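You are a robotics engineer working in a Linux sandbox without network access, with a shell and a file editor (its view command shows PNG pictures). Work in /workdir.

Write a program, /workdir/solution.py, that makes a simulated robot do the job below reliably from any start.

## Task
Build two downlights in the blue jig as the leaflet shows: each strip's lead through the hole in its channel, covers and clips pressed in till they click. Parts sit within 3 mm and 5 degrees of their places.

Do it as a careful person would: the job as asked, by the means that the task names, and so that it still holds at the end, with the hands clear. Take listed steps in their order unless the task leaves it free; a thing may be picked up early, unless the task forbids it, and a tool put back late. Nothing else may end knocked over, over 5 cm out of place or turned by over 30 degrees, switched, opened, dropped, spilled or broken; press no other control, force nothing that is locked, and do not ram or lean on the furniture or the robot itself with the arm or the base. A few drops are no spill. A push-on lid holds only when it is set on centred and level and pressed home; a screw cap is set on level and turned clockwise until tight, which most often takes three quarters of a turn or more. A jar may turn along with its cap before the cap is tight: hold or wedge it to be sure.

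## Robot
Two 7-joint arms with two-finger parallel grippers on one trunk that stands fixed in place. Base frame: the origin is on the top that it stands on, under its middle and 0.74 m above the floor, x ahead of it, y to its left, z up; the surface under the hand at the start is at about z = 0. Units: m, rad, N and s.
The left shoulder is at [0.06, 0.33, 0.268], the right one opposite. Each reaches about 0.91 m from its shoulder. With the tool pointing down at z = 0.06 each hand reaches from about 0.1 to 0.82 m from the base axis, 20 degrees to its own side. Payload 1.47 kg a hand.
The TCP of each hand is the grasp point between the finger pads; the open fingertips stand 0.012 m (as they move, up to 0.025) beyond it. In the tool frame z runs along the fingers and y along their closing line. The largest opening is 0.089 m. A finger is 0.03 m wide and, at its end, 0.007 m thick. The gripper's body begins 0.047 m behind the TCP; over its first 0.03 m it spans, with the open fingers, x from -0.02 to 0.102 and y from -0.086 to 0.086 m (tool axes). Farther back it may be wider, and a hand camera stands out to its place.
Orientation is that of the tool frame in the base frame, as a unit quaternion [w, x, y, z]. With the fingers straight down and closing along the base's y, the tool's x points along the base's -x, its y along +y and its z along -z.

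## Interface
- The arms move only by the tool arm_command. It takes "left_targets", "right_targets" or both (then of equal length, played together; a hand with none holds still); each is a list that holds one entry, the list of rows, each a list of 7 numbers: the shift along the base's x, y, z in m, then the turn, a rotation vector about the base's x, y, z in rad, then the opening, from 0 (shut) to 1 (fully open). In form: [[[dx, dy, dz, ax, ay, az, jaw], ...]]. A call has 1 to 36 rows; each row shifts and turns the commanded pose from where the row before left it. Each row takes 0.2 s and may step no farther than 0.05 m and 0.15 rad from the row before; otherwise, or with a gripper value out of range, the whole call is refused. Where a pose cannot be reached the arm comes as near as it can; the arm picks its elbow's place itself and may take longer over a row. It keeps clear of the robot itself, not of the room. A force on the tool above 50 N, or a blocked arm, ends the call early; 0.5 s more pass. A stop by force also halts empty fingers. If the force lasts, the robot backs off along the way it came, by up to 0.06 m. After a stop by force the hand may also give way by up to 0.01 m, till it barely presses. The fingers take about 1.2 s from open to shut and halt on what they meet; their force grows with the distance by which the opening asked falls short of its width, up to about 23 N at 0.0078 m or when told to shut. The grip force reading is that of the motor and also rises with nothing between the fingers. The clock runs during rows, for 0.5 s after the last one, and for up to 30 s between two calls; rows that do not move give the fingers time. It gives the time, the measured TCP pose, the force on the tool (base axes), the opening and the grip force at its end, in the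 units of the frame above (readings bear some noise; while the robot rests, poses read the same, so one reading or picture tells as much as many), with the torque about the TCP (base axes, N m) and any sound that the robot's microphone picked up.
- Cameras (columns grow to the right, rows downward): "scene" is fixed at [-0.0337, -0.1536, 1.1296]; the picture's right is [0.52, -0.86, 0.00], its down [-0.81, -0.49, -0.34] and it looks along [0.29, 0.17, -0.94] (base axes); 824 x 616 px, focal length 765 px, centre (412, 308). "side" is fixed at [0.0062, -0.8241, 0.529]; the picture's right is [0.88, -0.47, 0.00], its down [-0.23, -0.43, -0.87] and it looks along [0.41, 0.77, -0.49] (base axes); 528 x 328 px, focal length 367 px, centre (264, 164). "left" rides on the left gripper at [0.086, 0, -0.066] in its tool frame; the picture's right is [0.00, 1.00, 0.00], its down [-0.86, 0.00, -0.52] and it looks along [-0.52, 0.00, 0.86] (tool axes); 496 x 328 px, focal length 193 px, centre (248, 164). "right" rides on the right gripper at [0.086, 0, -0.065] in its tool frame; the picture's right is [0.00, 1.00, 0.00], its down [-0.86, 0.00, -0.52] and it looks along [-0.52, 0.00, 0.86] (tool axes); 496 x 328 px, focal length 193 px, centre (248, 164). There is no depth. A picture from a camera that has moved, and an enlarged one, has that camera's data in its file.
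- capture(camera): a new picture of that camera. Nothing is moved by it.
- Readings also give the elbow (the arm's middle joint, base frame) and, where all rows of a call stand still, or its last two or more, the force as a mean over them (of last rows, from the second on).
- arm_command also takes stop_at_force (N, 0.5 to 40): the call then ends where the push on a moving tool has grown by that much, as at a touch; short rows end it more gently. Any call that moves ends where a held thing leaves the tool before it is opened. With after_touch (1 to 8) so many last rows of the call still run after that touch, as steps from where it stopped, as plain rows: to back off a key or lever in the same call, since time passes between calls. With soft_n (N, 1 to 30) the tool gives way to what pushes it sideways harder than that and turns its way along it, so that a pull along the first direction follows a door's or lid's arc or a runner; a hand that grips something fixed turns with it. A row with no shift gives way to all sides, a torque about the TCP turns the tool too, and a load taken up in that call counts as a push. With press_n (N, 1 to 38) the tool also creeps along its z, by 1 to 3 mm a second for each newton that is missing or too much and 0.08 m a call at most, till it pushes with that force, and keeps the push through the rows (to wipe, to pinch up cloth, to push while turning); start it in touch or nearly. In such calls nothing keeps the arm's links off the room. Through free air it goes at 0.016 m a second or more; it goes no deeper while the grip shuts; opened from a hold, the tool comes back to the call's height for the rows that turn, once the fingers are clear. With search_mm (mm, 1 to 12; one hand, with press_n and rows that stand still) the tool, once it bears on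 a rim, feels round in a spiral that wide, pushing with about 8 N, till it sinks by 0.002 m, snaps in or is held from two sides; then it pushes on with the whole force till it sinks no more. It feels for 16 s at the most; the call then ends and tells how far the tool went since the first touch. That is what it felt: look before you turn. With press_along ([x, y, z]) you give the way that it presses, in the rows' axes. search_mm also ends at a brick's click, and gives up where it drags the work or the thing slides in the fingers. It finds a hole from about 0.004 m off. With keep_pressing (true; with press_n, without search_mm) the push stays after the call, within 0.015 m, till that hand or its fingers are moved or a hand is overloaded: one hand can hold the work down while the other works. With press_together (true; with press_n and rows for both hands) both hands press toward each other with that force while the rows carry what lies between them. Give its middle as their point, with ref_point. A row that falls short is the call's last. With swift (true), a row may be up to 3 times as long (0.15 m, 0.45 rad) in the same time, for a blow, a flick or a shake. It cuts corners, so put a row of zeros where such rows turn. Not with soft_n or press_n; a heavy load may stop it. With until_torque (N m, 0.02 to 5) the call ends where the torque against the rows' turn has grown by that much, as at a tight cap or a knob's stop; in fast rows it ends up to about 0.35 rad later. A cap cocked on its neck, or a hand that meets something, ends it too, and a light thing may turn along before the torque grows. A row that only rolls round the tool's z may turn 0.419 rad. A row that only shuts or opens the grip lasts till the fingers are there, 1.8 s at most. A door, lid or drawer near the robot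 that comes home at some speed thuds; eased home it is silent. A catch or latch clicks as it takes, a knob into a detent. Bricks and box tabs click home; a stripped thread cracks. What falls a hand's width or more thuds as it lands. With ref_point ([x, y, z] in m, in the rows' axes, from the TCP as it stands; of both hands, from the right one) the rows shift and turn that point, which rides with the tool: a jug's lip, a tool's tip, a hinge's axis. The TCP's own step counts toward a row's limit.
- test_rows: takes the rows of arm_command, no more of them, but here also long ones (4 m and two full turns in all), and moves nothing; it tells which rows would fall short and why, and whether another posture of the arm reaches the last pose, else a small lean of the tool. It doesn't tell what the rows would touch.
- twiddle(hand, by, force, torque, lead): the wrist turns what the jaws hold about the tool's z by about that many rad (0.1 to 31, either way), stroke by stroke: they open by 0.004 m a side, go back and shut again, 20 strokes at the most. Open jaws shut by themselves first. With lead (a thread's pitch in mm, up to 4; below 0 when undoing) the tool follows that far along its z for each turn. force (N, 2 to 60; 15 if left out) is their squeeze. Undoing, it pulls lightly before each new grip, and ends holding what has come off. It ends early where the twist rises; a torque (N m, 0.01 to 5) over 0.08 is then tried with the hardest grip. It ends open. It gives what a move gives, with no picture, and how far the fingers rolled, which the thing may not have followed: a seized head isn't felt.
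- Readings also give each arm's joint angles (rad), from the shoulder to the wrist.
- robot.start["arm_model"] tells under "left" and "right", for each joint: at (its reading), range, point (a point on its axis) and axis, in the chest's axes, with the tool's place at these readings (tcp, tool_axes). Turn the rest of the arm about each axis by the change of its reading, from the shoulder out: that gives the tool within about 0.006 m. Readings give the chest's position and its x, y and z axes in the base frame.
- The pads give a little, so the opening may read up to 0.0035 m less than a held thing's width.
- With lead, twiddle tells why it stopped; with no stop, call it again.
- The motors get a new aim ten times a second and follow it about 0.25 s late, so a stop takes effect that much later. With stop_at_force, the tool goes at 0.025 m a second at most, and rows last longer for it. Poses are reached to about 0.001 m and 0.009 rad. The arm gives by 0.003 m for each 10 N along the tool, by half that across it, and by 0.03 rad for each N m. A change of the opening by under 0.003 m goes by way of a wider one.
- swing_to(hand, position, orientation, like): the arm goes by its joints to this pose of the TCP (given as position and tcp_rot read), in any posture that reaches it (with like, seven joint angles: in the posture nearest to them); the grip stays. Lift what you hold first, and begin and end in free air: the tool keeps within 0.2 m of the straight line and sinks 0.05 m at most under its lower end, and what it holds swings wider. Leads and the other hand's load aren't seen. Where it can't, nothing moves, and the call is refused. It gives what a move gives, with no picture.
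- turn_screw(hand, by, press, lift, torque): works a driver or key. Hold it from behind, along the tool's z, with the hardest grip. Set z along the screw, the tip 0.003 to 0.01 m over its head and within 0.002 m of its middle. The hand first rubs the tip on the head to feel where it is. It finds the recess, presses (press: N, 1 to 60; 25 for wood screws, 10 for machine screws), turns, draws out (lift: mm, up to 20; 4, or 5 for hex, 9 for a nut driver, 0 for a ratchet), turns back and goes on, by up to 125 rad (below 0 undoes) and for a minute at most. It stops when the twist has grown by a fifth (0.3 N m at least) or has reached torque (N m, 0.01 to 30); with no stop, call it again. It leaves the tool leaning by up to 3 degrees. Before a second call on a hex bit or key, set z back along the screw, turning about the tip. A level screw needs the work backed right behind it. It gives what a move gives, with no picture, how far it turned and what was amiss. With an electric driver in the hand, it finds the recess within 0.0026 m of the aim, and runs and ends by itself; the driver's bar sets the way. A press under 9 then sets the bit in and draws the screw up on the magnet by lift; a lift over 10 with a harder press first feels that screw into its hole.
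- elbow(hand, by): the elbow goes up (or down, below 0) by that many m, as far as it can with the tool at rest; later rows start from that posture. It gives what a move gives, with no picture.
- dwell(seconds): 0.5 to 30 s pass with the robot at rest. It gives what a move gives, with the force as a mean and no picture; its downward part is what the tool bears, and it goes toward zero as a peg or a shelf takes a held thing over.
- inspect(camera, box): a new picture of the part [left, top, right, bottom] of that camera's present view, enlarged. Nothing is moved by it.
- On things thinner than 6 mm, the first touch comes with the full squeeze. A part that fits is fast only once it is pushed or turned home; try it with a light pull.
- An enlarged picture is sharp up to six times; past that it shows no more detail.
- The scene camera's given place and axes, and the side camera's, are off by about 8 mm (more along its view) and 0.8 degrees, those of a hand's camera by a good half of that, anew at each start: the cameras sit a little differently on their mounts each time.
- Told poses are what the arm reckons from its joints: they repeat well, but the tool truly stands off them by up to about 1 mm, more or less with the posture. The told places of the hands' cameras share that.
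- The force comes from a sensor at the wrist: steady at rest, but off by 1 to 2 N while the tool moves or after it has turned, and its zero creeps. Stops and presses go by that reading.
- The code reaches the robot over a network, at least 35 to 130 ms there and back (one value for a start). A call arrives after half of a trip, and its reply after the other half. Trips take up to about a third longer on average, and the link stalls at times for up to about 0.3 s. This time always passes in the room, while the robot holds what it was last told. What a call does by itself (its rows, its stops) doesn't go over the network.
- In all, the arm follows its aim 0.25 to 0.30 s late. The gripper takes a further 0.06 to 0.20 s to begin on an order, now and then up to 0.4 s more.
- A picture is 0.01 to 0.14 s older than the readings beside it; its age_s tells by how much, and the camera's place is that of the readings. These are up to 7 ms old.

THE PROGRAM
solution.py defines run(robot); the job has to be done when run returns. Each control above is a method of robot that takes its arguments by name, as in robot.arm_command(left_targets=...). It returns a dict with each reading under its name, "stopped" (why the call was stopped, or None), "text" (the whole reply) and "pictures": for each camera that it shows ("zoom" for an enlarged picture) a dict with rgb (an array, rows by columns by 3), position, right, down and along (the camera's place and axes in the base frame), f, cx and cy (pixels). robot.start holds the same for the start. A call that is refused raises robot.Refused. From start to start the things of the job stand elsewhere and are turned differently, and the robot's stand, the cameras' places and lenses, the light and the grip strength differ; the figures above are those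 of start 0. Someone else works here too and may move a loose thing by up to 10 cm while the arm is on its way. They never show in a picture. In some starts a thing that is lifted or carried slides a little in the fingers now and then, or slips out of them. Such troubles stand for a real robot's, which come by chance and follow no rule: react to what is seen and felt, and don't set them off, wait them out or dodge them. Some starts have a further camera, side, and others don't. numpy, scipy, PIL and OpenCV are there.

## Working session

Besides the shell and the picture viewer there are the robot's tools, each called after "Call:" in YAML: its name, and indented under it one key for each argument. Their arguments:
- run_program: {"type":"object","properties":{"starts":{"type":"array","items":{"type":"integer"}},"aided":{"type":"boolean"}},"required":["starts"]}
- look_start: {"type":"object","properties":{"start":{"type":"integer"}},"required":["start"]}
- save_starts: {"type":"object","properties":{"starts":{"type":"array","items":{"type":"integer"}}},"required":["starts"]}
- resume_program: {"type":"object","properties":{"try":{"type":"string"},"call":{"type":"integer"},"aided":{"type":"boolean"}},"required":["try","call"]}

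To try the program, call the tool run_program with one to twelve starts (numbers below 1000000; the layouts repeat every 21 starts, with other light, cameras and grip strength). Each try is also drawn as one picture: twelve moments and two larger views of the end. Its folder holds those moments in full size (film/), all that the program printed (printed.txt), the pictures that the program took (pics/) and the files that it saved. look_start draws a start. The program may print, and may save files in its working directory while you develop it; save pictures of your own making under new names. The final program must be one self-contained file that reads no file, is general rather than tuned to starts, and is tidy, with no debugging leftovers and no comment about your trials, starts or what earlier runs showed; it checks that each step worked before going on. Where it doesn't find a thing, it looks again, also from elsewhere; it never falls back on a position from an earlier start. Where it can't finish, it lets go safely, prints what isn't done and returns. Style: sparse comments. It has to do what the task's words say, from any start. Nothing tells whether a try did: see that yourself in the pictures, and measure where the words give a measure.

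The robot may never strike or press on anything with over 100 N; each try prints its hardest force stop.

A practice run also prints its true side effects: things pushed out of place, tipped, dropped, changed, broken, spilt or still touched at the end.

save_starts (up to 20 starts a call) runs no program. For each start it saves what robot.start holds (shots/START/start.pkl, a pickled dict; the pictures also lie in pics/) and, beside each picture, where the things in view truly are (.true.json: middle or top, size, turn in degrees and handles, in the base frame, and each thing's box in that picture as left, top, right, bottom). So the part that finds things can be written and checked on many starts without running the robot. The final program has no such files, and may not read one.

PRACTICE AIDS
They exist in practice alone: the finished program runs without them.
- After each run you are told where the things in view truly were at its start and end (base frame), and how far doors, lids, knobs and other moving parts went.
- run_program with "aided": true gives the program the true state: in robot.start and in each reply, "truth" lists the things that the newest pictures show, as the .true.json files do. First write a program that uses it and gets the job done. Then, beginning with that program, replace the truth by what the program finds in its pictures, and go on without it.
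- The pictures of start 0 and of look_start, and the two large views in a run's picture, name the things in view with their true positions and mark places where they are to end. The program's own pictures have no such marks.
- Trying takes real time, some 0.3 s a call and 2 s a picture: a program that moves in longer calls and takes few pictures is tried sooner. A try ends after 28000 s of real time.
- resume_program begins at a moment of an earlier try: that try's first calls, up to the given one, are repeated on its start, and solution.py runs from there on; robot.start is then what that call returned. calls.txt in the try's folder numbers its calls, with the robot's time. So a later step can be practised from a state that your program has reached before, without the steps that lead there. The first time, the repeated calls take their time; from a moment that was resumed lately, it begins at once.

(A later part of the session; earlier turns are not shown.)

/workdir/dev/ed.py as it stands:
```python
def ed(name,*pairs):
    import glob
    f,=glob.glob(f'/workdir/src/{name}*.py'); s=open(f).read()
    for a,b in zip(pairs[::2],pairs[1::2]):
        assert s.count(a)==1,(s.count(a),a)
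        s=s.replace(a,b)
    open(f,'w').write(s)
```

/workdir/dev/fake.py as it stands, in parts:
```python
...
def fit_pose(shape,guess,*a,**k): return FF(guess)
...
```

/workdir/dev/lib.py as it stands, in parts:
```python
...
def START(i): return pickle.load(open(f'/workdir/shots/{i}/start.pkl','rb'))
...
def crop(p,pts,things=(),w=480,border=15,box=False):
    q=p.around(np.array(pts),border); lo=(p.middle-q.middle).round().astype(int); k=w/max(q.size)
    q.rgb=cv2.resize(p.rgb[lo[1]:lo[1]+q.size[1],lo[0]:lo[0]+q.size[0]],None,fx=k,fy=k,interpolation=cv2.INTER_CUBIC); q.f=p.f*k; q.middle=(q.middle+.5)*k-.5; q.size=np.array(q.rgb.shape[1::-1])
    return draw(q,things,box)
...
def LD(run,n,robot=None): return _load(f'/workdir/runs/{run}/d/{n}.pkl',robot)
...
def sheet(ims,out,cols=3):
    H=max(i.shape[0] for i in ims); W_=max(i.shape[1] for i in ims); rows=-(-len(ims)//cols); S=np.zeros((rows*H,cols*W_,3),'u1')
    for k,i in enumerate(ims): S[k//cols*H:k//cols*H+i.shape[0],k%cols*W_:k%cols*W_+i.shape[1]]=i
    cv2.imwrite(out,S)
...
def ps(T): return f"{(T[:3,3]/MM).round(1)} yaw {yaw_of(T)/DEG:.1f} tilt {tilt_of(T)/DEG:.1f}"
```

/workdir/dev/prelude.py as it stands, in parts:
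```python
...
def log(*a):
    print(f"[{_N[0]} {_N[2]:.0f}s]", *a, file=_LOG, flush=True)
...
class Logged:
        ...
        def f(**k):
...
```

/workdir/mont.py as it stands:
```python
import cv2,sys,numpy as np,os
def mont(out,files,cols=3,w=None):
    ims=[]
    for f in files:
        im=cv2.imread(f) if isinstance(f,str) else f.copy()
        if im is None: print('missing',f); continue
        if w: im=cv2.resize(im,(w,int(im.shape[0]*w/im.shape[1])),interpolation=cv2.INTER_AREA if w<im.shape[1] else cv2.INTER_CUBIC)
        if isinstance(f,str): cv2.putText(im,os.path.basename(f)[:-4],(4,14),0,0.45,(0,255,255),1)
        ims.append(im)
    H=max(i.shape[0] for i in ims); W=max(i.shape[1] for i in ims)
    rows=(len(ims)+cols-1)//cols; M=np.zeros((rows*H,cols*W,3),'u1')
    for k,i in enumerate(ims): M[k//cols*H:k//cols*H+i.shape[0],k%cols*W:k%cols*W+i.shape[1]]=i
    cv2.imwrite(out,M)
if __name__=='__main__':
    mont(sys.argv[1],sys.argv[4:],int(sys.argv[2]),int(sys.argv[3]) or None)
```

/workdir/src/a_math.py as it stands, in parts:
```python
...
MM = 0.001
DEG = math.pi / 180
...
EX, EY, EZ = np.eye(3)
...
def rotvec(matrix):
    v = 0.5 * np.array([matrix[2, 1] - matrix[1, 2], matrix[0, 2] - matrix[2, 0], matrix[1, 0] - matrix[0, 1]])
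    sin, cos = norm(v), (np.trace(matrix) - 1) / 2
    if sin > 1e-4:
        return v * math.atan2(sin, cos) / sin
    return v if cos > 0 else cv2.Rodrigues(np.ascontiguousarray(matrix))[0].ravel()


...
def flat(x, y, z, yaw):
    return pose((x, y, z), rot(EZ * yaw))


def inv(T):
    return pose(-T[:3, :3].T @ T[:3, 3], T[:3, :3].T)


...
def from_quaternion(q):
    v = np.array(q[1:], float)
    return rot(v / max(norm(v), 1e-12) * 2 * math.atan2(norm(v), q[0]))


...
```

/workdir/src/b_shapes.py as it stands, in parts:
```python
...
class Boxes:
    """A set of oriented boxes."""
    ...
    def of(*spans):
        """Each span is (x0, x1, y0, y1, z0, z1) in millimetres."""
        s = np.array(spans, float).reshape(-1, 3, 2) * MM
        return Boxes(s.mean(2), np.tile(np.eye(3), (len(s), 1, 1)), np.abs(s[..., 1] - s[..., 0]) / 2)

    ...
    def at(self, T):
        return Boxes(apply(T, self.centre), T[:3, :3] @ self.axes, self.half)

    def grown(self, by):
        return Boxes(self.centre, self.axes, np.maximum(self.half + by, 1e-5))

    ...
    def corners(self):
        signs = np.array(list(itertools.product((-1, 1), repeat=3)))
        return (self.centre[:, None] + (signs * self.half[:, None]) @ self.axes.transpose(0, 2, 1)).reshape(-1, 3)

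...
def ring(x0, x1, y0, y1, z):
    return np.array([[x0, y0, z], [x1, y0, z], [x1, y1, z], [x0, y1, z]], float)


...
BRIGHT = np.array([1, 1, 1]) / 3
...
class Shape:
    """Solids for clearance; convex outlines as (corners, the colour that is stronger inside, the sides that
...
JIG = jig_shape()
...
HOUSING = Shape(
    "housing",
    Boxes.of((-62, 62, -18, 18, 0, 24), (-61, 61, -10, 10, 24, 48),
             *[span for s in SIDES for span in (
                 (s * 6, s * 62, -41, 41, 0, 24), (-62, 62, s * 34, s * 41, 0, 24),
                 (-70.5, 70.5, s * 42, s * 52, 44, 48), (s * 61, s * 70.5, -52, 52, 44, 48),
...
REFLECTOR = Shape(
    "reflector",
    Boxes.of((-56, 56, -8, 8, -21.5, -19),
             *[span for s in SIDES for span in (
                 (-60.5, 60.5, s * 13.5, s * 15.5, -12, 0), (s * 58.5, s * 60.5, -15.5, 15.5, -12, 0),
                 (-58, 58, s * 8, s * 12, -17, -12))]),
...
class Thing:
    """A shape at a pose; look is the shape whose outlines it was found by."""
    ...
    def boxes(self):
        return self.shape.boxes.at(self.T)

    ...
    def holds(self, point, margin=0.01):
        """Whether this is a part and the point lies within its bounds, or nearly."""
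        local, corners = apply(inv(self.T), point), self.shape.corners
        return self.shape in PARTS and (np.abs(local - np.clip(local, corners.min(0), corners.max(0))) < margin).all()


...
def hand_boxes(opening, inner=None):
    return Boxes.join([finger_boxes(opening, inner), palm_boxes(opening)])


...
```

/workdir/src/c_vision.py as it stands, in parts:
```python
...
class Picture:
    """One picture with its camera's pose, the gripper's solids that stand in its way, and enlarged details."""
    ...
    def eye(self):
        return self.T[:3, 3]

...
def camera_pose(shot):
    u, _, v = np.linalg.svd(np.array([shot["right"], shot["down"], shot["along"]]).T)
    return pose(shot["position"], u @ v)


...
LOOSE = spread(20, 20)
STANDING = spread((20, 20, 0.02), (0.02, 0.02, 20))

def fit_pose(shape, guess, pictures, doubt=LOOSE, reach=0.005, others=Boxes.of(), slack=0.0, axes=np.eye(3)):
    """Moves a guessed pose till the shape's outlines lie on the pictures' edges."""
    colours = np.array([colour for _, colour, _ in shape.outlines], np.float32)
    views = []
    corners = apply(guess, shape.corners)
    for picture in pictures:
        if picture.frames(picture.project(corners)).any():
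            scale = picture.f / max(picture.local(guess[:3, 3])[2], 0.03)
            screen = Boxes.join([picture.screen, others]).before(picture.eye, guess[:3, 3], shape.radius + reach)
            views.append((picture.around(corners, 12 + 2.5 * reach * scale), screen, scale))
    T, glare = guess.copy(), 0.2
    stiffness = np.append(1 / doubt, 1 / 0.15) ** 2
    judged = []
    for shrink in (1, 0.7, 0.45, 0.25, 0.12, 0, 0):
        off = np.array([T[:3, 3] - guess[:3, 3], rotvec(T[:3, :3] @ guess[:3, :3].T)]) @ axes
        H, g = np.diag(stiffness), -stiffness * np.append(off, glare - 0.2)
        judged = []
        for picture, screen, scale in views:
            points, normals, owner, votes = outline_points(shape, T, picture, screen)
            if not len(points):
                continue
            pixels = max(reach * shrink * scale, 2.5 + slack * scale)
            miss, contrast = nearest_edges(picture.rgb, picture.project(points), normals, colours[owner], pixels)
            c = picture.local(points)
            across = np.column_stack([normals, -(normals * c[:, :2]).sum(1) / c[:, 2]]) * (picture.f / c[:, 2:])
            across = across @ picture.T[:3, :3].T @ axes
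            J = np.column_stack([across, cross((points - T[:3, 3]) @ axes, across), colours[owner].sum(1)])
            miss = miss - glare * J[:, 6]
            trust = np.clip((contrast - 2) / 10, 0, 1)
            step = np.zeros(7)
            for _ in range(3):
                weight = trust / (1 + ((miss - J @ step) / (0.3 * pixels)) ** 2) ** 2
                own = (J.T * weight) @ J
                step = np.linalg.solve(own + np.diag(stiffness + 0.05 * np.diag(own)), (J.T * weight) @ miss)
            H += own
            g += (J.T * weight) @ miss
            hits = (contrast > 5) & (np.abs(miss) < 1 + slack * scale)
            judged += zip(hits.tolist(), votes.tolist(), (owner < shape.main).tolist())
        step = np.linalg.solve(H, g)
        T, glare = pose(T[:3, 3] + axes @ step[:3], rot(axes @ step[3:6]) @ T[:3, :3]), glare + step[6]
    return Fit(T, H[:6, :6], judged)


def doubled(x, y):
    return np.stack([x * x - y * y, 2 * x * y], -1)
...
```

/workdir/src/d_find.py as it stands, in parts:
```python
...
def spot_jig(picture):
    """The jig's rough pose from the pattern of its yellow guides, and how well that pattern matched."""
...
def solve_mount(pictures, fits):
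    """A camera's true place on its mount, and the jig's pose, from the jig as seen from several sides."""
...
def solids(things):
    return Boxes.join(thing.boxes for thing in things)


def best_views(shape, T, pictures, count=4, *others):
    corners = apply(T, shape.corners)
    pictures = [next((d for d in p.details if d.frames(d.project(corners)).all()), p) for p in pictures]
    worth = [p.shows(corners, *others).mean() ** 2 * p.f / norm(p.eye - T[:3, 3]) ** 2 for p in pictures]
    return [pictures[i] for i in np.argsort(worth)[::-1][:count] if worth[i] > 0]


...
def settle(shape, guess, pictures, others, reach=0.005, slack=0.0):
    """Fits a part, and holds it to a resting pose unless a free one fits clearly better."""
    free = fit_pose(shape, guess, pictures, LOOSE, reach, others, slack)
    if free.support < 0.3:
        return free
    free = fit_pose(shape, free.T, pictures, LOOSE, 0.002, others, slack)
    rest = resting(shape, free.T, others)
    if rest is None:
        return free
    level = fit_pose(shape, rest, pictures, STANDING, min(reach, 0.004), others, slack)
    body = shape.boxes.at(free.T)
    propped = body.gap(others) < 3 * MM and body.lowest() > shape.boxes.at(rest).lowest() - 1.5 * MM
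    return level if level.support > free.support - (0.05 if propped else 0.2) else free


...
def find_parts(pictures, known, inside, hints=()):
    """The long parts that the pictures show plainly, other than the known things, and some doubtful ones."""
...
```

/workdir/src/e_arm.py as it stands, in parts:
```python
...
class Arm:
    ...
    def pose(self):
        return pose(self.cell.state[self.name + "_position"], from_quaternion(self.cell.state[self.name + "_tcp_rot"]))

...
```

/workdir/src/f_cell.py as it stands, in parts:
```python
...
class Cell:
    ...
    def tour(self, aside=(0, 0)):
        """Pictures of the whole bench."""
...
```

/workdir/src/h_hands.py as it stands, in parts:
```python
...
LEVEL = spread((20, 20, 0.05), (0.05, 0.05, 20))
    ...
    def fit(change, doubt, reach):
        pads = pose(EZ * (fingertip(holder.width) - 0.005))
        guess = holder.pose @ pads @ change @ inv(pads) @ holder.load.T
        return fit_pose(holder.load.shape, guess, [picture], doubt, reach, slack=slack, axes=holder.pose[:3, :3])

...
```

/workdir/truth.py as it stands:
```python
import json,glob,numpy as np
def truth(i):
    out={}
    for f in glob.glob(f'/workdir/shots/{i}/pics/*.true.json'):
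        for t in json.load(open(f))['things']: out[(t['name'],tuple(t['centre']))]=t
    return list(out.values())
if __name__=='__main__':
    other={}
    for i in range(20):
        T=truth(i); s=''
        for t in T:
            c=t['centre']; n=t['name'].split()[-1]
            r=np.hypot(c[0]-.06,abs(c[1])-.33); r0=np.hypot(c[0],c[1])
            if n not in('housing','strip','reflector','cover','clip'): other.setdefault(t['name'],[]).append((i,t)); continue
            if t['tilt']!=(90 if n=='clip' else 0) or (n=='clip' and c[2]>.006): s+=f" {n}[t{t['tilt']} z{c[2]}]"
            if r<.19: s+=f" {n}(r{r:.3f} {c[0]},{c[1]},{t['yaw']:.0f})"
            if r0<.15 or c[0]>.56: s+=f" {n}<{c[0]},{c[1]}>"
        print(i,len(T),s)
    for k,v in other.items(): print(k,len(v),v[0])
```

View /workdir/v/s.png

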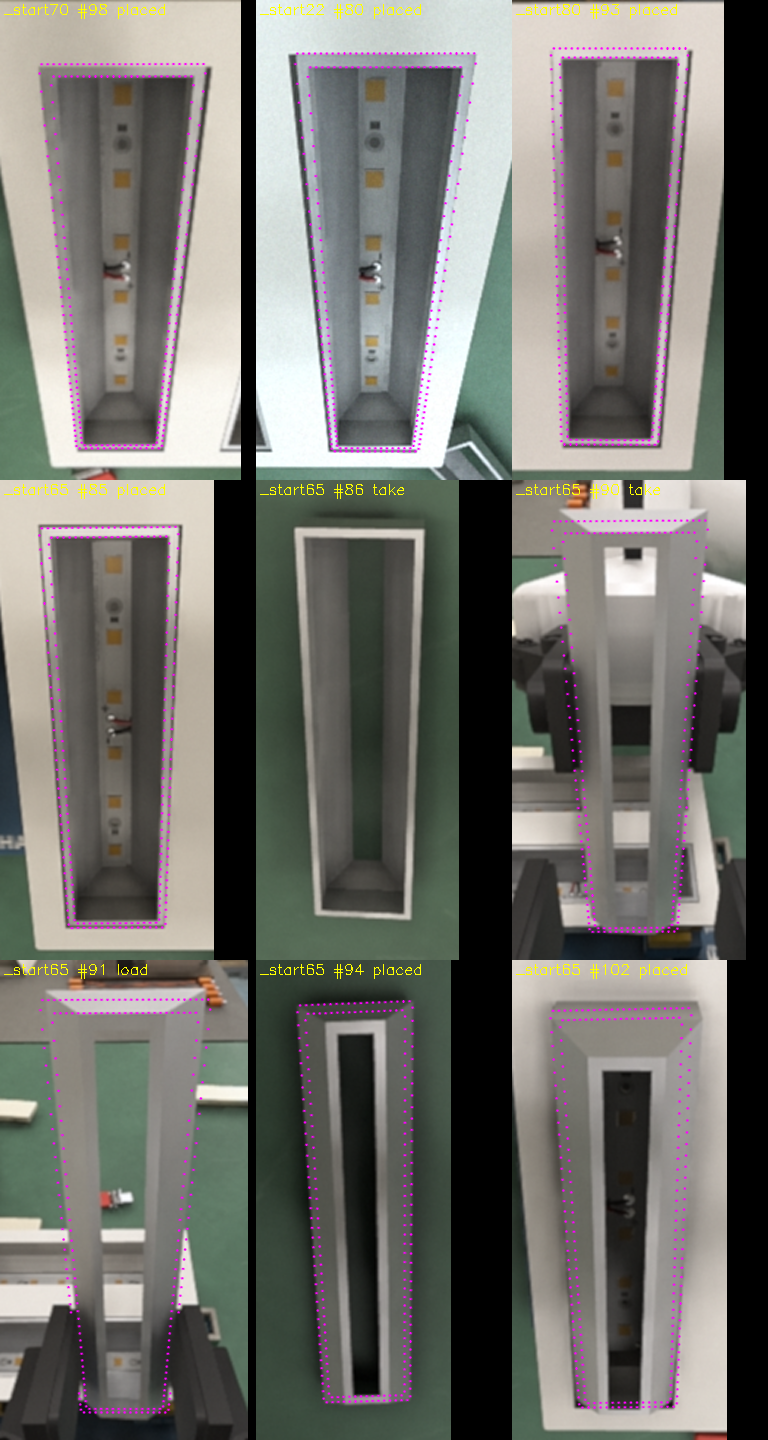

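```bash
cd /workdir && ls runs/017_start75 runs/017_start75/pics | head -30; ls runs/017_start75/pics | wc -l;  ls runs/017_start65/pics | wc -l; grep -h "bench" runs/017*/log.txt | cut -c1-140; cut -c1-150 runs/017_start75/log.txt | tail -12; du -sh runs; df -h /workdir | tail -1
```

```text
runs/017_start75:
calls.txt
d
film
film.png
log.txt
pics
printed.txt
solution.py

runs/017_start75/pics:
000_left.json
000_left.png
000_right.json
000_right.png
000_scene.json
000_scene.png
000_side.json
000_side.png
007_zoom.json
007_zoom.png
008_zoom.json
008_zoom.png
009_zoom.json
009_zoom.png
010_zoom.json
010_zoom.png
011_zoom.json
011_zoom.png
012_zoom.json
126
2658
[122 111s] bench [ -92. -488.] [680. 724.] [array([ 1.1, -0.9, -0.7]), array([ 4.3, -0.1, -2.4])] missing []
[129 119s] bench [ -40. -592.] [732. 624.] [array([ 0.6, -3.4,  7.1]), array([ 2.2, -0.7,  4.6])] missing []
[118 102s] bench [ -40. -440.] [732. 776.] [array([1.6, 6. , 1.9]), array([1.7, 0.2, 2. ])] missing []
[122 103s] bench [ -44. -436.] [728. 776.] [array([0.6, 0.1, 3. ]), array([-3.4,  0.3,  2.5])] missing []
[134 135s] bench [ -92. -540.] [680. 676.] [array([ 5.8, -3. , -9.3]), array([-1.8,  1. , -0.2])] missing []
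[122 112s] bench [ -40. -588.] [732. 628.] [array([-3.6, -0.1, -1.2]), array([-2.3,  4.2, -5.1])] missing []
[120 104s] bench [ -92. -492.] [684. 728.] [array([5.4, 2.3, 3.1]), array([-2.3, -2.1,  0.5])] missing []
[123 110s] bench [ -40. -540.] [732. 676.] [array([-0.9,  2.7,  8. ]), array([-1.7,  5. ,  2.4])] missing []
[123 109s] bench [ -40. -488.] [732. 728.] [array([5. , 0.3, 9.2]), array([ 2. ,  6.6, -8.8])] missing []
[118 101s] bench [ -40. -536.] [732. 676.] [array([ 0.4, -2.9, 10.5]), array([ 6.2, -1.1,  0.7])] missing []
[131 122s] bench [ -92. -640.] [680. 576.] [array([ 4.2,  1.7, -0.9]), array([-7.2,  0.4, -4.9])] missing []
[79 68s]   REFUSED swing_to it found no way there; nothing moved to q=2.21,-1.75,0.10,2.84,-0.52,2.20,1.66
[80 69s]   . swing r  [ 161.  -266.6  429.3] F [ 1.9  1.3 -5.4] w 88.8  q=1.81,-1.37,0.09,2.35,-0.53,2.11,1.30
[80 69s]   REFUSED swing_to it found no way there; nothing moved to q=2.21,-1.75,0.10,2.84,-0.52,2.20,1.66
[81 73s]   . swing r  [ 205.3 -295.6  279.5] F [ 1.   0.9 -3.7] w 88.8  q=0.28,-1.30,-0.49,2.74,0.07,1.66,-1.55
[90 81s]   . swing r  [364.1 -72.3 170.6] F [ 1.8  2.1 -2.6] w 88.8  q=0.68,-0.16,0.03,2.39,-0.00,0.92,1.75
[93 84s]   . swing r  [ 341.4 -170.5  233.4] F [ 1.8  1.8 -4.3] w 88.8  q=0.61,-0.78,0.03,2.77,-0.26,0.86,0.77
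[96 88s]   . swing r  [334.1  88.8 194.2] F [ 1.4  1.8 -4.9] w 88.8  q=1.03,0.04,0.07,2.16,-0.46,0.83,1.41
[99 92s]   . swing r  [435.9 115.2 272.5] F [ 1.9  1.8 -2.6] w 88.8  q=0.82,0.37,0.06,1.44,-0.02,1.33,-0.17
[102 95s]   . swing r  [313.7   6.4 153.6] F [ 1.4  1.3 -1.8] w 88.8  q=0.81,-0.07,0.11,2.34,0.01,0.86,-1.27
[105 98s]   . swing r  [276.2   0.5 259.5] F [ 0.9  0.8 -1.2] w 88.8  q=0.84,-0.25,0.04,2.22,0.21,1.22,-1.81
[108 102s]   . swing r  [ 270.7 -541.5  360.7] F [ 2.3  2.  -3. ] w 88.8  q=-0.76,-0.60,-0.02,2.20,-0.01,1.54,0.01
[109 104s] END real 142 cpu 3
12G	runs
/dev/vda        252G   14G   68G  17% /
```

```bash
cd /workdir && ls runs/017_start75/pics | tail -16 | tr '\n' ' '; cat runs/017_start75/pics/107_zoom.json; sed -n '88,95p' runs/017_start75/calls.txt | cut -c1-200; python3 mont.py v/s.png 3 496 $(ls runs/017_start75/pics/*zoom.png | tail -6); sed -n '/^JIG/,/^RACK/p' src/b_shapes.py
```

```text
103_zoom.json 103_zoom.png 104_zoom.json 104_zoom.png 108_zoom.json 108_zoom.png 111_zoom.json 111_zoom.png 115_zoom.json 115_zoom.png 119_zoom.json 119_zoom.png 122_zoom.json 122_zoom.png 126_zoom.json 126_zoom.png 88 74.9 s inspect
89 75.0 s inspect
90 80.6 s swing_to
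91 81.7 s dwell
92 81.8 s inspect
93 83.7 s swing_to
94 84.8 s dwell
95 84.9 s inspect
JIG = jig_shape()
LEAFLET = leaflet_shape()
HOLDER = Shape("clip holder", Boxes.of((-23.2, 23.2, -90, 90, 0, 18)), [(block(-23.2, 23.2, -90, 90, 0, 18), RED)])
RACK = Shape(cat: runs/017_start75/pics/107_zoom.json: No such file or directory
```

View /workdir/v/s.png

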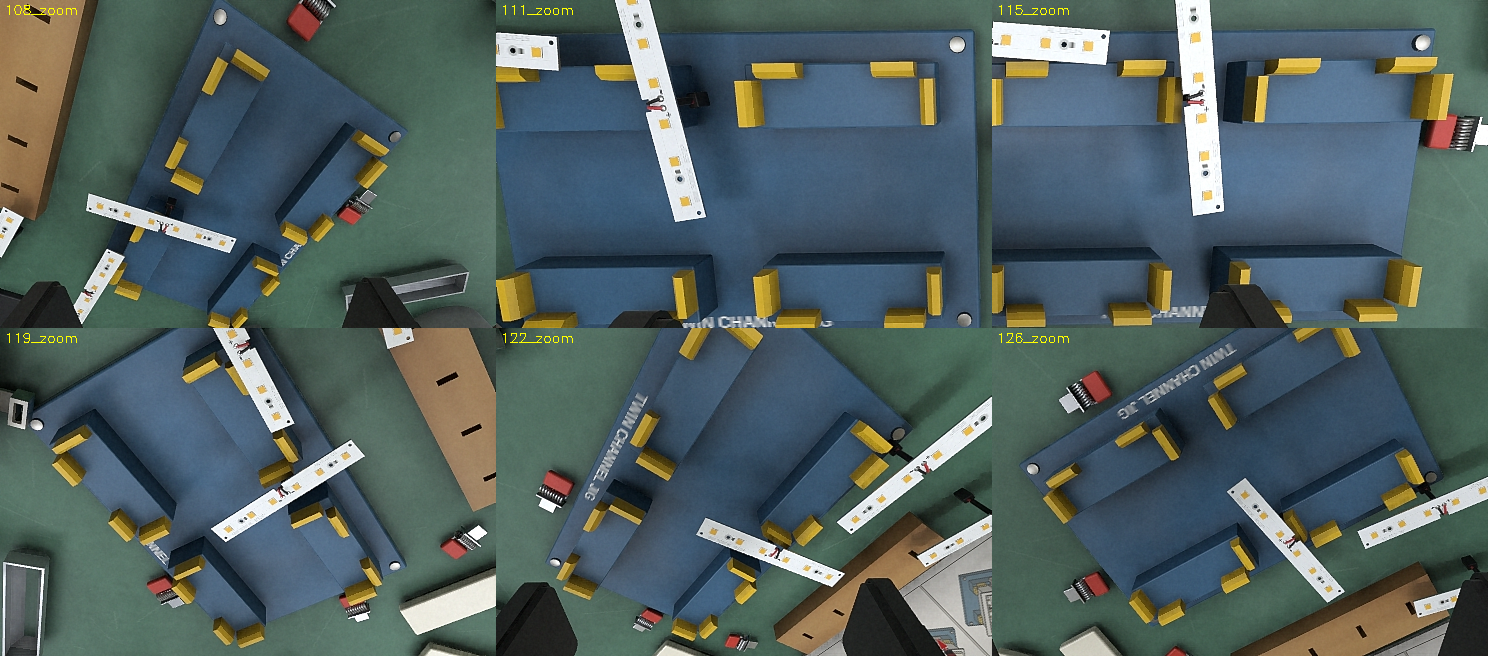

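```bash
cd /workdir && cat runs/017_start75/pics/108_zoom.json; sed -n '/^def jig_shape/,/^def /p' src/b_shapes.py; cat > dev/t_cal.py <<'E'
exec(open('dev/lib.py').read())
import json,os
def shots(run):
    calls=[l.split()[-1] for l in open(f'runs/{run}/calls.txt') if l.split()[0].isdigit()]
    files=sorted(glob.glob(f'runs/{run}/pics/*zoom.png'),key=lambda f:int(os.path.basename(f).split('_')[0]))
    groups=[]; k=0
    for i,c in enumerate(calls[:140]):
        if c=='inspect':
            if calls[i-1]!='inspect': groups.append([])
            if k<len(files): groups[-1].append(files[k])
            k+=1
    return groups
def rd(f):
    d=json.load(open(f[:-3]+'json')); d['rgb']=cv2.imread(f)[...,::-1]; return d
MOUNT=None
def pic(sh,corr):
    global MOUNT
    if MOUNT is None:
        s=START(0); MOUNT=inv(pose(s['left_position'],from_quaternion(s['left_tcp_rot'])))@camera_pose(s['pictures']['left'])
    return Picture(sh,corr,hand_boxes(.089).at(camera_pose(sh)@inv(MOUNT)))
def caldata(run):
    G=shots(run); tour=[]
    for g in G:
        if len(g)>=4 and len(tour)<10:
            t=[rd(f) for f in g[:4]]
            tour.append(pic(dict(t[0],rgb=np.vstack([np.hstack([t[0]['rgb'],t[1]['rgb']]),np.hstack([t[2]['rgb'],t[3]['rgb']])])),pose()))
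    S=[rd(g[0]) for g in G if len(g)==1][:12]
    return tour,S[:6],S[6:]
if __name__=='__main__':
  for run in sys.argv[1:]:
    tour,*arms=caldata(run)
    T,match=max((spot_jig(p) for p in tour),key=lambda s:s[1]); print(run,ps(T),round(match,2))
    for S in arms:
        if len(S)<6: continue
        corr=pose(); pictures=[pic(s,corr) for s in S]
        for reach, least in ((0.014, 0.5), (0.006, 0.6), (0.002, 0.7)):
            fits = [(picture, fit_pose(JIG, T, [picture], reach=reach)) for picture in pictures]
            print('  ',np.round([f.support for _,f in fits],2),end=' ')
            fits = [(picture, fit) for picture, fit in fits if fit.support > least]
            if fits: corr[:], T = solve_mount(*zip(*fits))
            print((corr[:3,3]/MM).round(1),(rotvec(corr[:3,:3])/DEG).round(2),ps(T))
        print('   resid',[tuple(((fit_pose(JIG,T,[p],reach=.002).T-T)[:3,3]/MM).round(1)) for p in pictures])
E
python3 dev/t_cal.py 017_start75 017_start65 017_start69 2>&1 | tail -30
```

```text
{"position": [0.4068, -0.1468, 0.2364], "right": [-0.8674, -0.4974, -0.0014], "down": [-0.4291, 0.7469, 0.5079], "along": [-0.2516, 0.4413, -0.8614], "f": 272.6, "cx": 225.2, "cy": 209.9, "age_s": 0.035}def jig_shape():
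    spans, outlines = [(-84.5, 84.5, -130.5, 130.5, 0, 10)], []
    profile = ((0, 30), (7.3, 30), (7.3, 41.3), (3.5, 41.3), (0, 36.1))
    for nest, i in itertools.product((-65, 65), SIDES):
        spans.append((i * 35, i * 67, nest - 46, nest + 46, 10, 30))
        spans.append((i * 72.5, i * 81, nest * 1.81, nest * 1.94, 10, 12))
        for j in SIDES:
            spans.append((i * 60.5, i * 67.8, nest + j * 18, nest + j * 38, 30, 41.3))
            spans.append((i * 38, i * 60, nest + j * 39.5, nest + j * 46.8, 30, 41.3))
            outlines.append([(i * (60.6 + u), nest + j * y, z) for u, z in profile for y in (18.1, 37.9)])
            outlines.append([(i * x, nest + j * (39.6 + u), z) for u, z in profile for x in (38, 59.8)])
    return Shape("jig", Boxes.of(*spans), [(corners, YELLOW) for corners in outlines])


def leaflet_shape():
017_start75 [344. -38.   0.] yaw -1.0 tilt 0.0 0.66
   [0.91 0.08 0.55 0.11 0.2  0.24] [ 4.2  0.7 19.6] [-0.35  0.16  0.22] [330.5 -30.8   0. ] yaw 0.3 tilt 0.0
   [0.91 0.9  0.97 0.94 0.95 0.97] [ 5.   0.7 19.9] [-0.27  0.1   0.57] [330.  -31.1   0. ] yaw 0.0 tilt 0.0
   [0.92 0.9  0.97 0.94 0.96 0.97] [ 5.   0.7 19.9] [-0.27  0.1   0.57] [330.  -31.1   0. ] yaw 0.0 tilt 0.0
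   resid [(0.2, -0.1, -0.3), (-0.1, -0.3, 0.2), (0.0, 0.1, 0.0), (0.1, 0.5, 0.2), (-0.2, 0.3, 0.7), (0.2, -0.2, 0.3)]
017_start65 [328.  16.   0.] yaw 0.0 tilt 0.0 0.82
   [0.97 0.96 0.96 0.94 0.96 0.96] [ 2.5 -1.   4.3] [-0.25 -0.28 -0.09] [332.3  19.9   0. ] yaw -0.2 tilt 0.0
   [0.97 0.96 0.96 0.94 0.96 0.96] [ 2.5 -1.   4.3] [-0.25 -0.28 -0.09] [332.3  19.9   0. ] yaw -0.2 tilt 0.0
   [0.97 0.96 0.96 0.94 0.96 0.95] [ 2.5 -1.   4.3] [-0.25 -0.28 -0.09] [332.3  19.9   0. ] yaw -0.2 tilt 0.0
   resid [(0.2, -0.5, 0.1), (-0.1, -0.3, 0.3), (-0.1, 0.4, 0.3), (0.5, 0.4, 0.0), (-0.2, 0.3, 0.5), (0.4, -0.0, 0.5)]
   [0.93 0.94 0.97 0.95 0.97 0.98] [-0.8 -3.   7.6] [ 0.2  -0.13 -0.09] [331.   18.4   0. ] yaw 0.0 tilt 0.0
   [0.93 0.94 0.97 0.95 0.96 0.98] [-0.8 -3.   7.7] [ 0.2  -0.13 -0.09] [331.   18.4   0. ] yaw 0.0 tilt 0.0
   [0.93 0.94 0.97 0.95 0.96 0.98] [-0.8 -3.   7.7] [ 0.21 -0.13 -0.09] [331.   18.4   0. ] yaw 0.0 tilt 0.0
   resid [(0.2, 0.3, 0.7), (-0.0, 0.3, 0.5), (-0.1, -0.1, -0.1), (0.1, 0.1, -0.4), (-0.1, 0.0, 0.2), (0.2, -0.2, 0.1)]
017_start69 [274.  76.   0.] yaw 0.0 tilt 0.0 0.7
   [0.9  0.9  0.88 0.89 0.85 0.88] [-1.2  0.8 -0.3] [-0.1  -0.04 -0.03] [280.   69.8   0. ] yaw 0.1 tilt 0.0
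   [0.9  0.9  0.88 0.89 0.85 0.87] [-1.2  0.8 -0.3] [-0.1  -0.04 -0.03] [280.   69.8   0. ] yaw 0.1 tilt 0.0
   [0.9  0.9  0.88 0.89 0.85 0.87] [-1.2  0.8 -0.3] [-0.1  -0.04 -0.03] [280.   69.8   0. ] yaw 0.1 tilt 0.0
   resid [(0.2, -0.1, 0.4), (-0.1, -0.3, 0.3), (-0.1, 0.6, 0.6), (0.1, 0.3, 0.3), (0.0, 0.4, 0.5), (0.2, -0.3, 0.0)]
   [0.89 0.89 0.85 0.86 0.9  0.87] [ 5.1 -2.6 -9. ] [ 0.32 -0.62  0.34] [281.2  68.7   0. ] yaw -0.1 tilt 0.0
   [0.9  0.89 0.85 0.89 0.9  0.87] [ 5.1 -2.6 -9. ] [ 0.31 -0.62  0.34] [281.2  68.7   0. ] yaw -0.1 tilt 0.0
   [0.9  0.89 0.85 0.89 0.9  0.87] [ 5.1 -2.6 -9. ] [ 0.31 -0.62  0.34] [281.2  68.7   0. ] yaw -0.1 tilt 0.0
   resid [(-0.1, -0.1, 0.3), (-0.1, 0.0, 0.0), (-0.1, 0.2, -0.2), (0.0, 0.1, -0.2), (0.1, -0.0, -0.0), (0.1, -0.1, 0.1)]
```

```bash
cd /workdir && cat dev/t_survey.py; cat > /tmp/a.py <<'E'
exec(open('dev/lib.py').read())
d=LD('017_start65',1)
def DEBUG(tag,*a):
    if tag=='reflector': print(tag,(a[0]/MM).round(),ps(a[1].T),round(a[1].belief,2),round(a[1].support,2))
    if tag=='strays':
        for s,t in a[0][:5]: print('stray',t.shape.name,round(s,2),round(t.belief,2),ps(t.T))
inside=lambda p:(p[:2]>d['low']).all() and (p[:2]<d['high']).all()
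plain,doubt=find_parts(d['pictures'],d['things'],inside)
th=d['things']+plain
for t in plain:
    if t.shape is REFLECTOR: print(ps(t.T))
ims=[]
for T in (flat(.327,-.294,.0215,141.9*DEG),flat(.2115,-.183,.0215,-167.6*DEG)):
  for p in best_views(REFLECTOR,T,d['pictures']):
    f=fit_pose(REFLECTOR,T,[p],STANDING); print(ps(f.T),f.belief,(p.eye/MM).round())
    ims.append(crop(p,Thing(REFLECTOR,T).boxes.corners(),[Thing(REFLECTOR,T)],380))
sheet(ims,'v/s.png',4)
E
python3 /tmp/a.py 2>&1 | tail -40
```

```text
"""regression of the initial survey: t_survey.py a|b"""
exec(open('/workdir/dev/lib.py').read())
def DEBUG(tag,*a):
    if tag=='strays': L.append(' '.join(f"{x.shape.name[0]}{s*100:.0f}t{tilt_of(x.T)/DEG:.0f}" for s,x in a[0][:1]))
W=pickle.load(open('/workdir/dev/worlds.pkl','rb'))
half=int(sys.argv[1]); only=sys.argv[2:]
for i,(run,P,lo,hi) in enumerate(surveys()):
    if (only and run not in only) or (not only and i%2!=half): continue
    s=int(run.split('start')[1]); L=[]; t0=time.time()
    c=Cell.__new__(Cell); c.low,c.high,c.fitted=lo,hi,[]
    if run.startswith('005'):
        c.things=[Thing(JIG,stitched(s)[1]),Thing(Shape("stand",Boxes.join([STAND]+[ARM_FOOT.at(pose((.06,y,0))) for y in (-.33,.33)])),pose())]+find_furniture(P,lo,hi)
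    else: c.things=list(LD(run,1)['things'])
    c.update(P,[])
    off=[]
    for t in (alltruth(s) if run.startswith('005') else truth(s%21) if s%21<20 else []):
        n=t['name'].split()[-1]; cand=[x for x in c.things if x.shape.name==n and x.shape in PARTS]
        if not cand or 'centre' not in t: continue
        x=min(cand,key=lambda x:norm(centre(x)-t['centre'])); e=(centre(x)-t['centre'])*1000; dt=tilt_of(x.T)/DEG-t['tilt']
        if (norm(e)>3 and run.startswith('005')) or abs(e[2])>3 or abs(dt)>7: off.append((n,e.round(),round(dt)))
    print(run,f'{time.time()-t0:.0f}s',[x.name for x in c.missing()],[(t.shape.name,round(t.belief,2)) for t in c.unsure()],'|'.join(L),off,flush=True)
reflector [ 443. -144.   37.] [ 445.1 -142.4   39.4] yaw 177.0 tilt 15.1 0.33 0.2
reflector [ 212. -179.   28.] [ 212.1 -183.3   21.5] yaw 12.6 tilt 0.0 0.69 0.67
reflector [ 330. -292.   25.] [ 327.4 -292.9   21.5] yaw 141.9 tilt 0.0 0.7 0.7
reflector [ 183. -389.   38.] [ 182.9 -393.4   26.8] yaw 176.3 tilt 18.6 0.44 0.29
reflector [128. -51.   8.] [127.2 -52.   13.2] yaw 124.4 tilt 12.2 0.51 0.45
reflector [130. -57.  25.] [129.2 -56.9  21.5] yaw 124.3 tilt 0.0 0.54 0.53
reflector [ 469. -274.   41.] [ 469.1 -271.3   37. ] yaw 103.7 tilt 7.1 0.16 0.11
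reflector [ 324. -299.   28.] [ 326.3 -302.7   30.5] yaw 142.1 tilt 3.8 0.34 0.32
reflector [304. 487.  58.] [306.3 492.   54.4] yaw 48.2 tilt 24.3 0.17 0.28
reflector [ 425. -464.   37.] [ 437.9 -463.1   12.8] yaw 30.2 tilt 7.8 0.88 0.79
reflector [ 440. -454.   32.] [ 437.9 -463.7   19.6] yaw 30.5 tilt 0.3 1.0 1.0
reflector [ 422. -161.   43.] [ 416.7 -161.7   52.7] yaw -179.7 tilt 7.3 0.27 0.17
reflector [ 467. -240.   37.] [ 466.1 -239.5   38.5] yaw 106.6 tilt 2.2 0.22 0.14
reflector [ 451. -256.   36.] [ 453.6 -258.6   37.4] yaw 108.4 tilt 14.7 0.17 0.12
reflector [ 212. -192.   28.] [ 212.7 -186.3   21.5] yaw 12.3 tilt 0.0 0.43 0.37
reflector [ 418. -140.   45.] [ 420.7 -140.7   42.4] yaw 178.3 tilt 13.1 0.36 0.22
reflector [127. -51.  26.] [126.9 -53.6  21.5] yaw 124.3 tilt 0.0 0.62 0.62
reflector [266. 229.  59.] [263.7 228.   60. ] yaw 175.8 tilt 12.7 0.13 0.25
reflector [ 445. -174.   35.] [ 444.4 -173.9   34.9] yaw 178.4 tilt 8.0 0.24 0.19
reflector [330. 443.  61.] [331.5 441.5  62.6] yaw 47.5 tilt 1.0 0.18 0.22
reflector [ 329. -297.   14.] [ 327.  -293.9   18.1] yaw 141.9 tilt 0.2 1.0 1.0
reflector [ 322. -283.   32.] [ 322.3 -281.8   34.1] yaw 141.2 tilt 6.0 0.44 0.46
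reflector [294. 479.  58.] [294.5 480.5  54.3] yaw 47.7 tilt 17.8 0.1 0.19
reflector [ 450. -243.   33.] [ 450.  -242.    34.5] yaw 105.7 tilt 16.5 0.21 0.14
reflector [563.  86.  54.] [563.3  84.   55.1] yaw 74.8 tilt 2.0 0.23 0.22
reflector [ 208. -114.   54.] [ 208.1 -115.    56.4] yaw 13.8 tilt 6.5 0.13 0.13
reflector [ 478. -344.   38.] [ 479.8 -345.8   36. ] yaw 172.2 tilt 5.9 0.26 0.23
reflector [ 444. -126.   39.] [ 442.8 -128.1   35.8] yaw 176.9 tilt 19.6 0.1 0.14
reflector [ 211. -193.   13.] [ 213.2 -189.1   21.5] yaw 15.8 tilt 0.0 0.33 0.31
reflector [ 211. -176.   28.] [ 212.1 -183.3   21.5] yaw 12.6 tilt 0.0 0.69 0.67
[ 438.3 -462.2   21.5] yaw 30.8 tilt 0.0
[ 327.  -293.9   18.1] yaw 141.9 tilt 0.2
[ 328.3 -292.9   21.5] yaw 141.7 tilt 0.0 0.9999999999413739 [ 489. -227.  375.]
[ 325.9 -295.9   21.5] yaw 141.9 tilt 0.0 0.9999999999413739 [ 202. -455.  375.]
[ 326.2 -291.5   21.5] yaw 141.9 tilt 0.0 0.9999999999413739 [202. -11. 375.]
[ 328.1 -294.6   21.5] yaw 141.7 tilt 0.0 0.943921584062668 [ 488. -456.  376.]
[ 213.3 -184.3   21.5] yaw -167.6 tilt 0.0 0.9999999999413739 [ 202. -223.  376.]
[ 213.  -187.4   21.5] yaw -167.7 tilt 0.0 0.9493670997621894 [ 202. -455.  375.]
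[ 212.  -182.5   21.5] yaw -167.5 tilt 0.0 0.9999999999200254 [202. -11. 375.]
[ 211.1 -183.3   21.5] yaw -167.3 tilt 0.0 0.9999999999413739 [203. 209. 373.]
```

View /workdir/v/s.png

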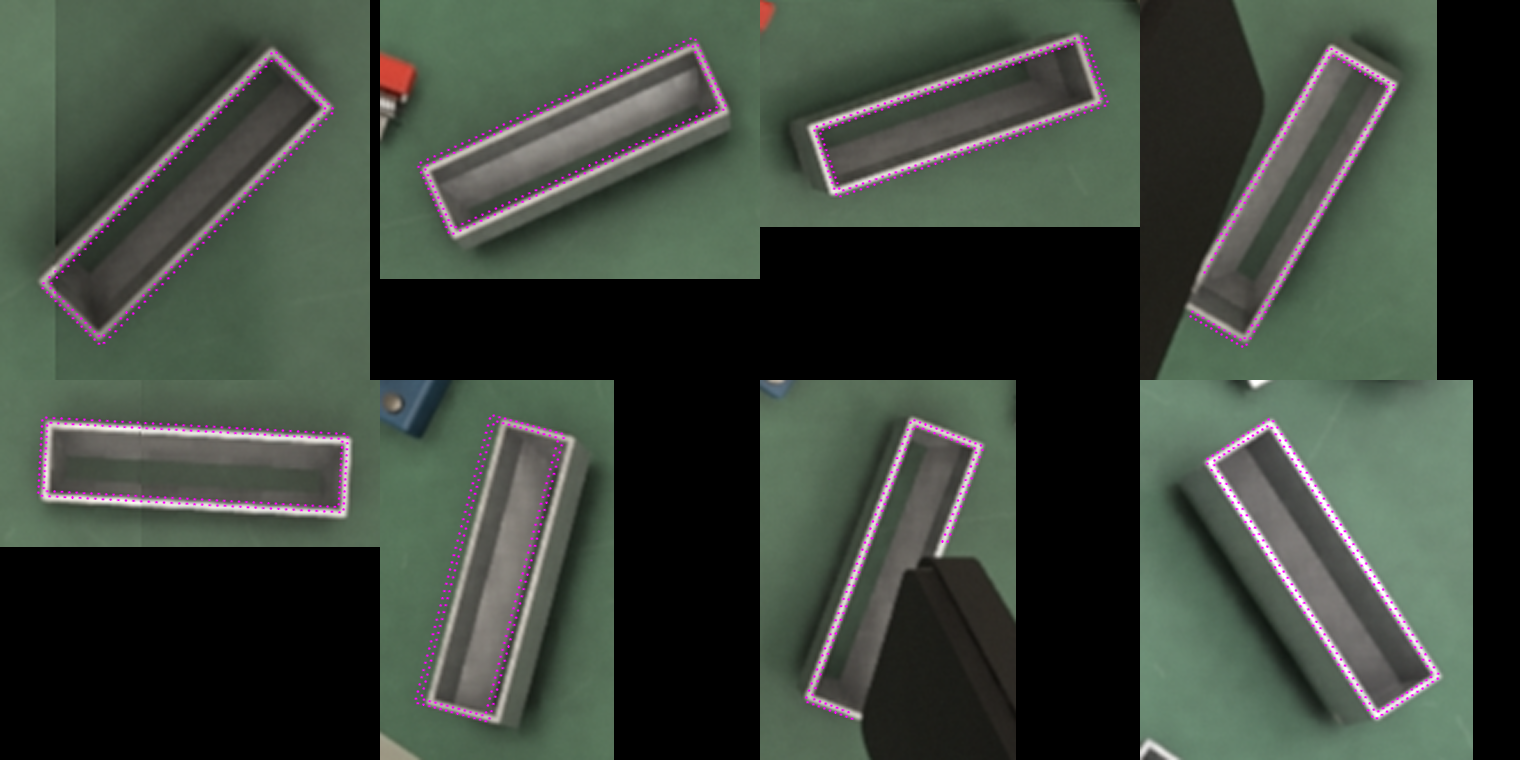

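```bash
cd /workdir && sed -n '/^class Shape/,/^def jig_shape/p' src/b_shapes.py; cat ts.sh; sed -n '1,12p' dev/t_stray.py | cut -c1-200
```

```text
class Shape:
    """Solids for clearance; convex outlines as (corners, the colour that is stronger inside, the sides that
    they show from), of which the first few are the main ones; and the directions that are up when it rests."""

    def __init__(self, name, boxes, outlines=(), main=1, rests=(EZ,)):
        self.name, self.boxes, self.main, self.rests = name, boxes, main, rests
        self.outlines = [(np.array(corners) * MM, colour, np.reshape(sides, (-1, 3)))
                         for corners, colour, *sides in outlines]
        self.corners = boxes.corners()
        self.radius = float(np.linalg.norm(self.corners, axis=1).max())
        self.core = boxes.grown(-0.7 * MM)


def jig_shape():
python3 dev/t_stray.py 43 46 > /tmp/o1 2>&1 & python3 dev/t_stray.py 48 55 > /tmp/o2 2>&1; wait; cat /tmp/o1 /tmp/o2 | cut -c1-${1:-170}
"""t_stray.py 43 48:1,2 013_start34:29 : runs Cell.update on drop records or logged updates"""
exec(open('/workdir/dev/lib.py').read())
NAMES={'downlight housing':HOUSING,'wired led strip':STRIP,'channel reflector':REFLECTOR}
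def kind(t): return NAMES.get(t['name'], COVER if 'cover' in t['name'] else None)
def right(x,t): return kind(t) is x.shape and norm(centre(x)-t['centre'])<.005 and abs(tilt_of(x.T)/DEG-t['tilt'])<12
def DEBUG(tag,*a):
    if tag=='strays':
        out=[]; FOUND.append([(s,x,any(right(x,t) for t in TR)) for s,x in a[0]])
        for s,x in sorted(a[0],key=lambda e:-e[0]):
            if len(out)<2 and not any(y.shape is x.shape and y.matches(x.T) for _,y in out): out.append((s,x))
        L.append(' '.join(f"{x.shape.name[0]}{s*100:.0f}"+(f"({x.belief*100:.0f},t{tilt_of(x.T)/DEG:.0f})" if not i else "")+('*' if any(right(x,t) for t in TR) else '') for i,(s,x) in enumerate(out))
        if out: TOP.append(out[0])
```

```bash
cd /workdir && cp -r src /tmp/src_017 && sed -n '/^class Thing/,/^class /p' src/b_shapes.py | head -40; cat > /tmp/e.py <<'E'
exec(open('dev/ed.py').read())
ed('c_','''def fit_pose(shape, guess, pictures, doubt=LOOSE, reach=0.005, others=Boxes.of(), slack=0.0, axes=np.eye(3)):
    """Moves a guessed pose till the shape's outlines lie on the pictures' edges."""
''','''def fit_pose(shape, guess, pictures, doubt=LOOSE, reach=0.005, others=Boxes.of(), slack=0.0, axes=np.eye(3),
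             wobble=1e-6):
    """Moves a guessed pose till the shape's outlines lie on the pictures' edges. Each picture's aim may be off
    by about the angle wobble."""
''','''    T, glare = guess.copy(), 0.2
    stiffness = np.append(1 / doubt, 1 / 0.15) ** 2
''','''    T, glare, shifts = guess.copy(), 0.2, np.zeros((len(views), 2))
    stiffness = np.concatenate([doubt, [0.15], np.repeat([wobble * view[0].f for view in views], 2)]) ** -2
''','''-stiffness * np.append(off, glare - 0.2)''','''-stiffness * np.array([*off.flat, glare - 0.2, *shifts.flat])''',
'''        for picture, screen, scale in views:
''','''        for (picture, screen, scale), which in zip(views, np.eye(len(views))):
''','''colours[owner].sum(1)])
''','''colours[owner].sum(1),
                                 np.kron(which, normals)])
''','''            step = np.zeros(7)
''','''            step = np.zeros(len(stiffness))
''','''glare + step[6]
''','''glare + step[6]
        for view, shift, change in zip(views, shifts, step[7:].reshape(-1, 2)):
            shift += change
            view[0].middle += change
''')
ed('d_','''    free = fit_pose(shape, guess, pictures, LOOSE, reach, others, slack)
    if free.support < 0.3:
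        return free
    free = fit_pose(shape, free.T, pictures, LOOSE, 0.002, others, slack)
''','''    def fit(T, doubt, within):
        return fit_pose(shape, T, pictures, doubt, within, others, slack, wobble=0.003)

    free = fit(guess, LOOSE, reach)
    if free.support < 0.3:
        return free
    free = fit(free.T, LOOSE, 0.002)
''','''    level = fit_pose(shape, rest, pictures, STANDING, min(reach, 0.004), others, slack)
''','''    level = fit(rest, STANDING, min(reach, 0.004))
''')
E
python3 /tmp/e.py; (python3 dev/t_survey.py 0 > /tmp/s0 2>&1 &  python3 dev/t_survey.py 1 > /tmp/s1 2>&1; wait); cat /tmp/s0 /tmp/s1 | cut -c1-200
```

```text
class Thing:
    """A shape at a pose; look is the shape whose outlines it was found by."""

    def __init__(self, shape, T, belief=1.0, look=None):
        self.shape, self.T, self.belief, self.look = shape, T, belief, look or shape

    @property
    def position(self):
        return self.T[:3, 3]

    @property
    def boxes(self):
        return self.shape.boxes.at(self.T)

    def matches(self, T):
        return apart(self.T, T)[0] < 0.008 and min(apart(self.T @ twin, T)[1] for twin in TWINS) < 25 * DEG

    def holds(self, point, margin=0.01):
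        """Whether this is a part and the point lies within its bounds, or nearly."""
        local, corners = apply(inv(self.T), point), self.shape.corners
        return self.shape in PARTS and (np.abs(local - np.clip(local, corners.min(0), corners.max(0))) < margin).all()


# ---------------------------------------------------------------- the robot's build

FULL_OPENING = 0.0889


def fingertip(opening):
    """How far the fingertips stand beyond the TCP; the fingers swing on 55 mm links."""
    return math.sqrt(0.055 ** 2 - (opening / 2 - 0.009) ** 2) - 0.0299


@functools.lru_cache(64)
def finger_boxes(opening, inner=None):
    """The fingers; with inner, all that they sweep between the two openings."""
    y, tip = opening / 2 / MM, fingertip(opening) / MM
    y0 = y if inner is None else inner / 2 / MM
    return Boxes.of(*[span for s in SIDES for span in (
        (-16, 16, s * y0, s * (y + 6.7), tip - 42, tip), (-8.5, 8.5, s * y0, s * (y + 13.7), tip - 42, tip - 7.5))])
005_start21 5s [] []  []
005_start25 4s [] []  []
005_start27 4s [] []  []
005_start30 5s [] []  []
005_start33 4s [] []  []
005_start37 4s [] []  []
006_start2 4s [] []  []
006_start4 39s [] [] s99t1 []
012_start23 4s [] []  []
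012_start28 4s [] []  []
012_start33 4s [] []  []
013_start24 4s [] []  []
013_start31 4s [] []  []
013_start35 4s [] []  []
013_start40 40s [] [] s96t1 []
013_start51 4s [] []  []
014_start46 4s [] []  []
014_start55 4s [] []  []
015_start43 45s [] [] s104t0 []
015_start48 4s [] []  []
017_start63 4s [] []  []
017_start67 38s [] [] s94t1 []
017_start69 51s [] [] s93t0 []
017_start72 4s [] []  []
017_start78 56s [] [] r76t0 []
017_start80 43s [] [] s103t0 []
005_start23 70s [] [] s102t1 []
005_start26 46s [] [] s100t1 []
005_start28 4s [] []  []
005_start32 4s [] []  []
005_start36 43s [] [] s89t67 []
005_start38 5s [] []  []
006_start37 4s [] []  []
012_start21 51s [] [('cover', 0.65)] c70t0 []
012_start26 42s [] [] s101t0 []
012_start30 4s [] []  []
013_start22 6s [] []  []
013_start29 4s [] []  []
013_start34 5s [] []  []
013_start39 4s [] []  []
013_start42 47s [] [] s103t55 [('clip', array([4., 0., 5.]), 22)]
014_start43 43s [] [] s108t1 []
014_start48 3s [] []  []
014_start57 38s [] [] r85t0 []
015_start46 3s [] []  []
015_start55 3s [] []  []
017_start65 3s [] []  []
017_start68 31s [] [] s97t0 []
017_start70 3s [] []  []
017_start74 4s [] []  []
017_start79 3s [] []  []
```

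```bash
cd /workdir && cat > /tmp/a.py <<'E'
exec(open('dev/lib.py').read())
import re
IN=Shape("reflector", REFLECTOR.boxes, [(ring(-58.5, 58.5, -13.5, 13.5, 0), -BRIGHT, EZ)])
out={'reflector':[],'strip':[]}
for f in sorted(glob.glob('runs/01[37]*/log.txt')):
    run=f.split('/')[1]
    for l in open(f):
        m=re.search(r'placed #(\d+) (reflector|strip)',l)
        if not m: continue
        d=LD(run,m.group(1)); H=[t for t in d['things'] if t.shape is HOUSING and t.holds(d['guess'][:3,3])]
        if not H: continue
        g=d['guess'].copy(); g[2,3]=H[0].T[2,3]+.0473
        fit=fit_pose(IN,g,[d['picture']],LEVEL,.003,solids(d['things']).grown(-.5*MM),.4*MM)
        out[m.group(2)].append(round(fit.belief,2))
for k,v in out.items(): print(k,sorted(v))
E
python3 /tmp/a.py 2>&1 | tail -40
```

```text
reflector [0.28, 0.83, 0.9, 0.96, 0.98, 0.98, 0.98, 0.98, 0.98, 0.98, 0.98, 0.98, 0.99, 0.99, 1.0, 1.0, 1.0, 1.0, 1.0, 1.0, 1.0, 1.0, 1.0, 1.0, 1.0, 1.0, 1.0, 1.0, 1.0, 1.0, 1.0, 1.0, 1.0, 1.0, 1.0, 1.0, 1.0, 1.0, 1.0, 1.0, 1.0, 1.0, 1.0, 1.0, 1.0, 1.0, 1.0, 1.0, 1.0, 1.0, 1.0, 1.0, 1.0, 1.0, 1.0, 1.0, 1.0, 1.0, 1.0, 1.0, 1.0, 1.0, 1.0, 1.0, 1.0, 1.0, 1.0, 1.0, 1.0, 1.0]
strip [0.24, 0.26, 0.26, 0.28, 0.28, 0.31, 0.31, 0.32, 0.35, 0.35, 0.36, 0.37, 0.39, 0.4, 0.4, 0.4, 0.4, 0.4, 0.42, 0.42, 0.42, 0.43, 0.43, 0.44, 0.45, 0.46, 0.48, 0.49, 0.49, 0.5, 0.5, 0.5, 0.52, 0.52, 0.53, 0.54, 0.55, 0.56, 0.6, 0.6, 0.61, 0.61, 0.62, 0.62, 0.62, 0.62, 0.62, 0.62, 0.62, 0.62, 0.62, 0.62, 0.62, 0.62, 0.62, 0.62, 0.62, 0.62, 0.63, 0.63, 0.63, 0.63, 0.63, 0.64, 0.64, 0.64, 0.64, 0.65, 0.65, 0.65, 0.66, 0.66, 0.68, 0.68, 0.69, 0.7, 0.71, 0.73, 0.75, 0.76, 0.77]
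```

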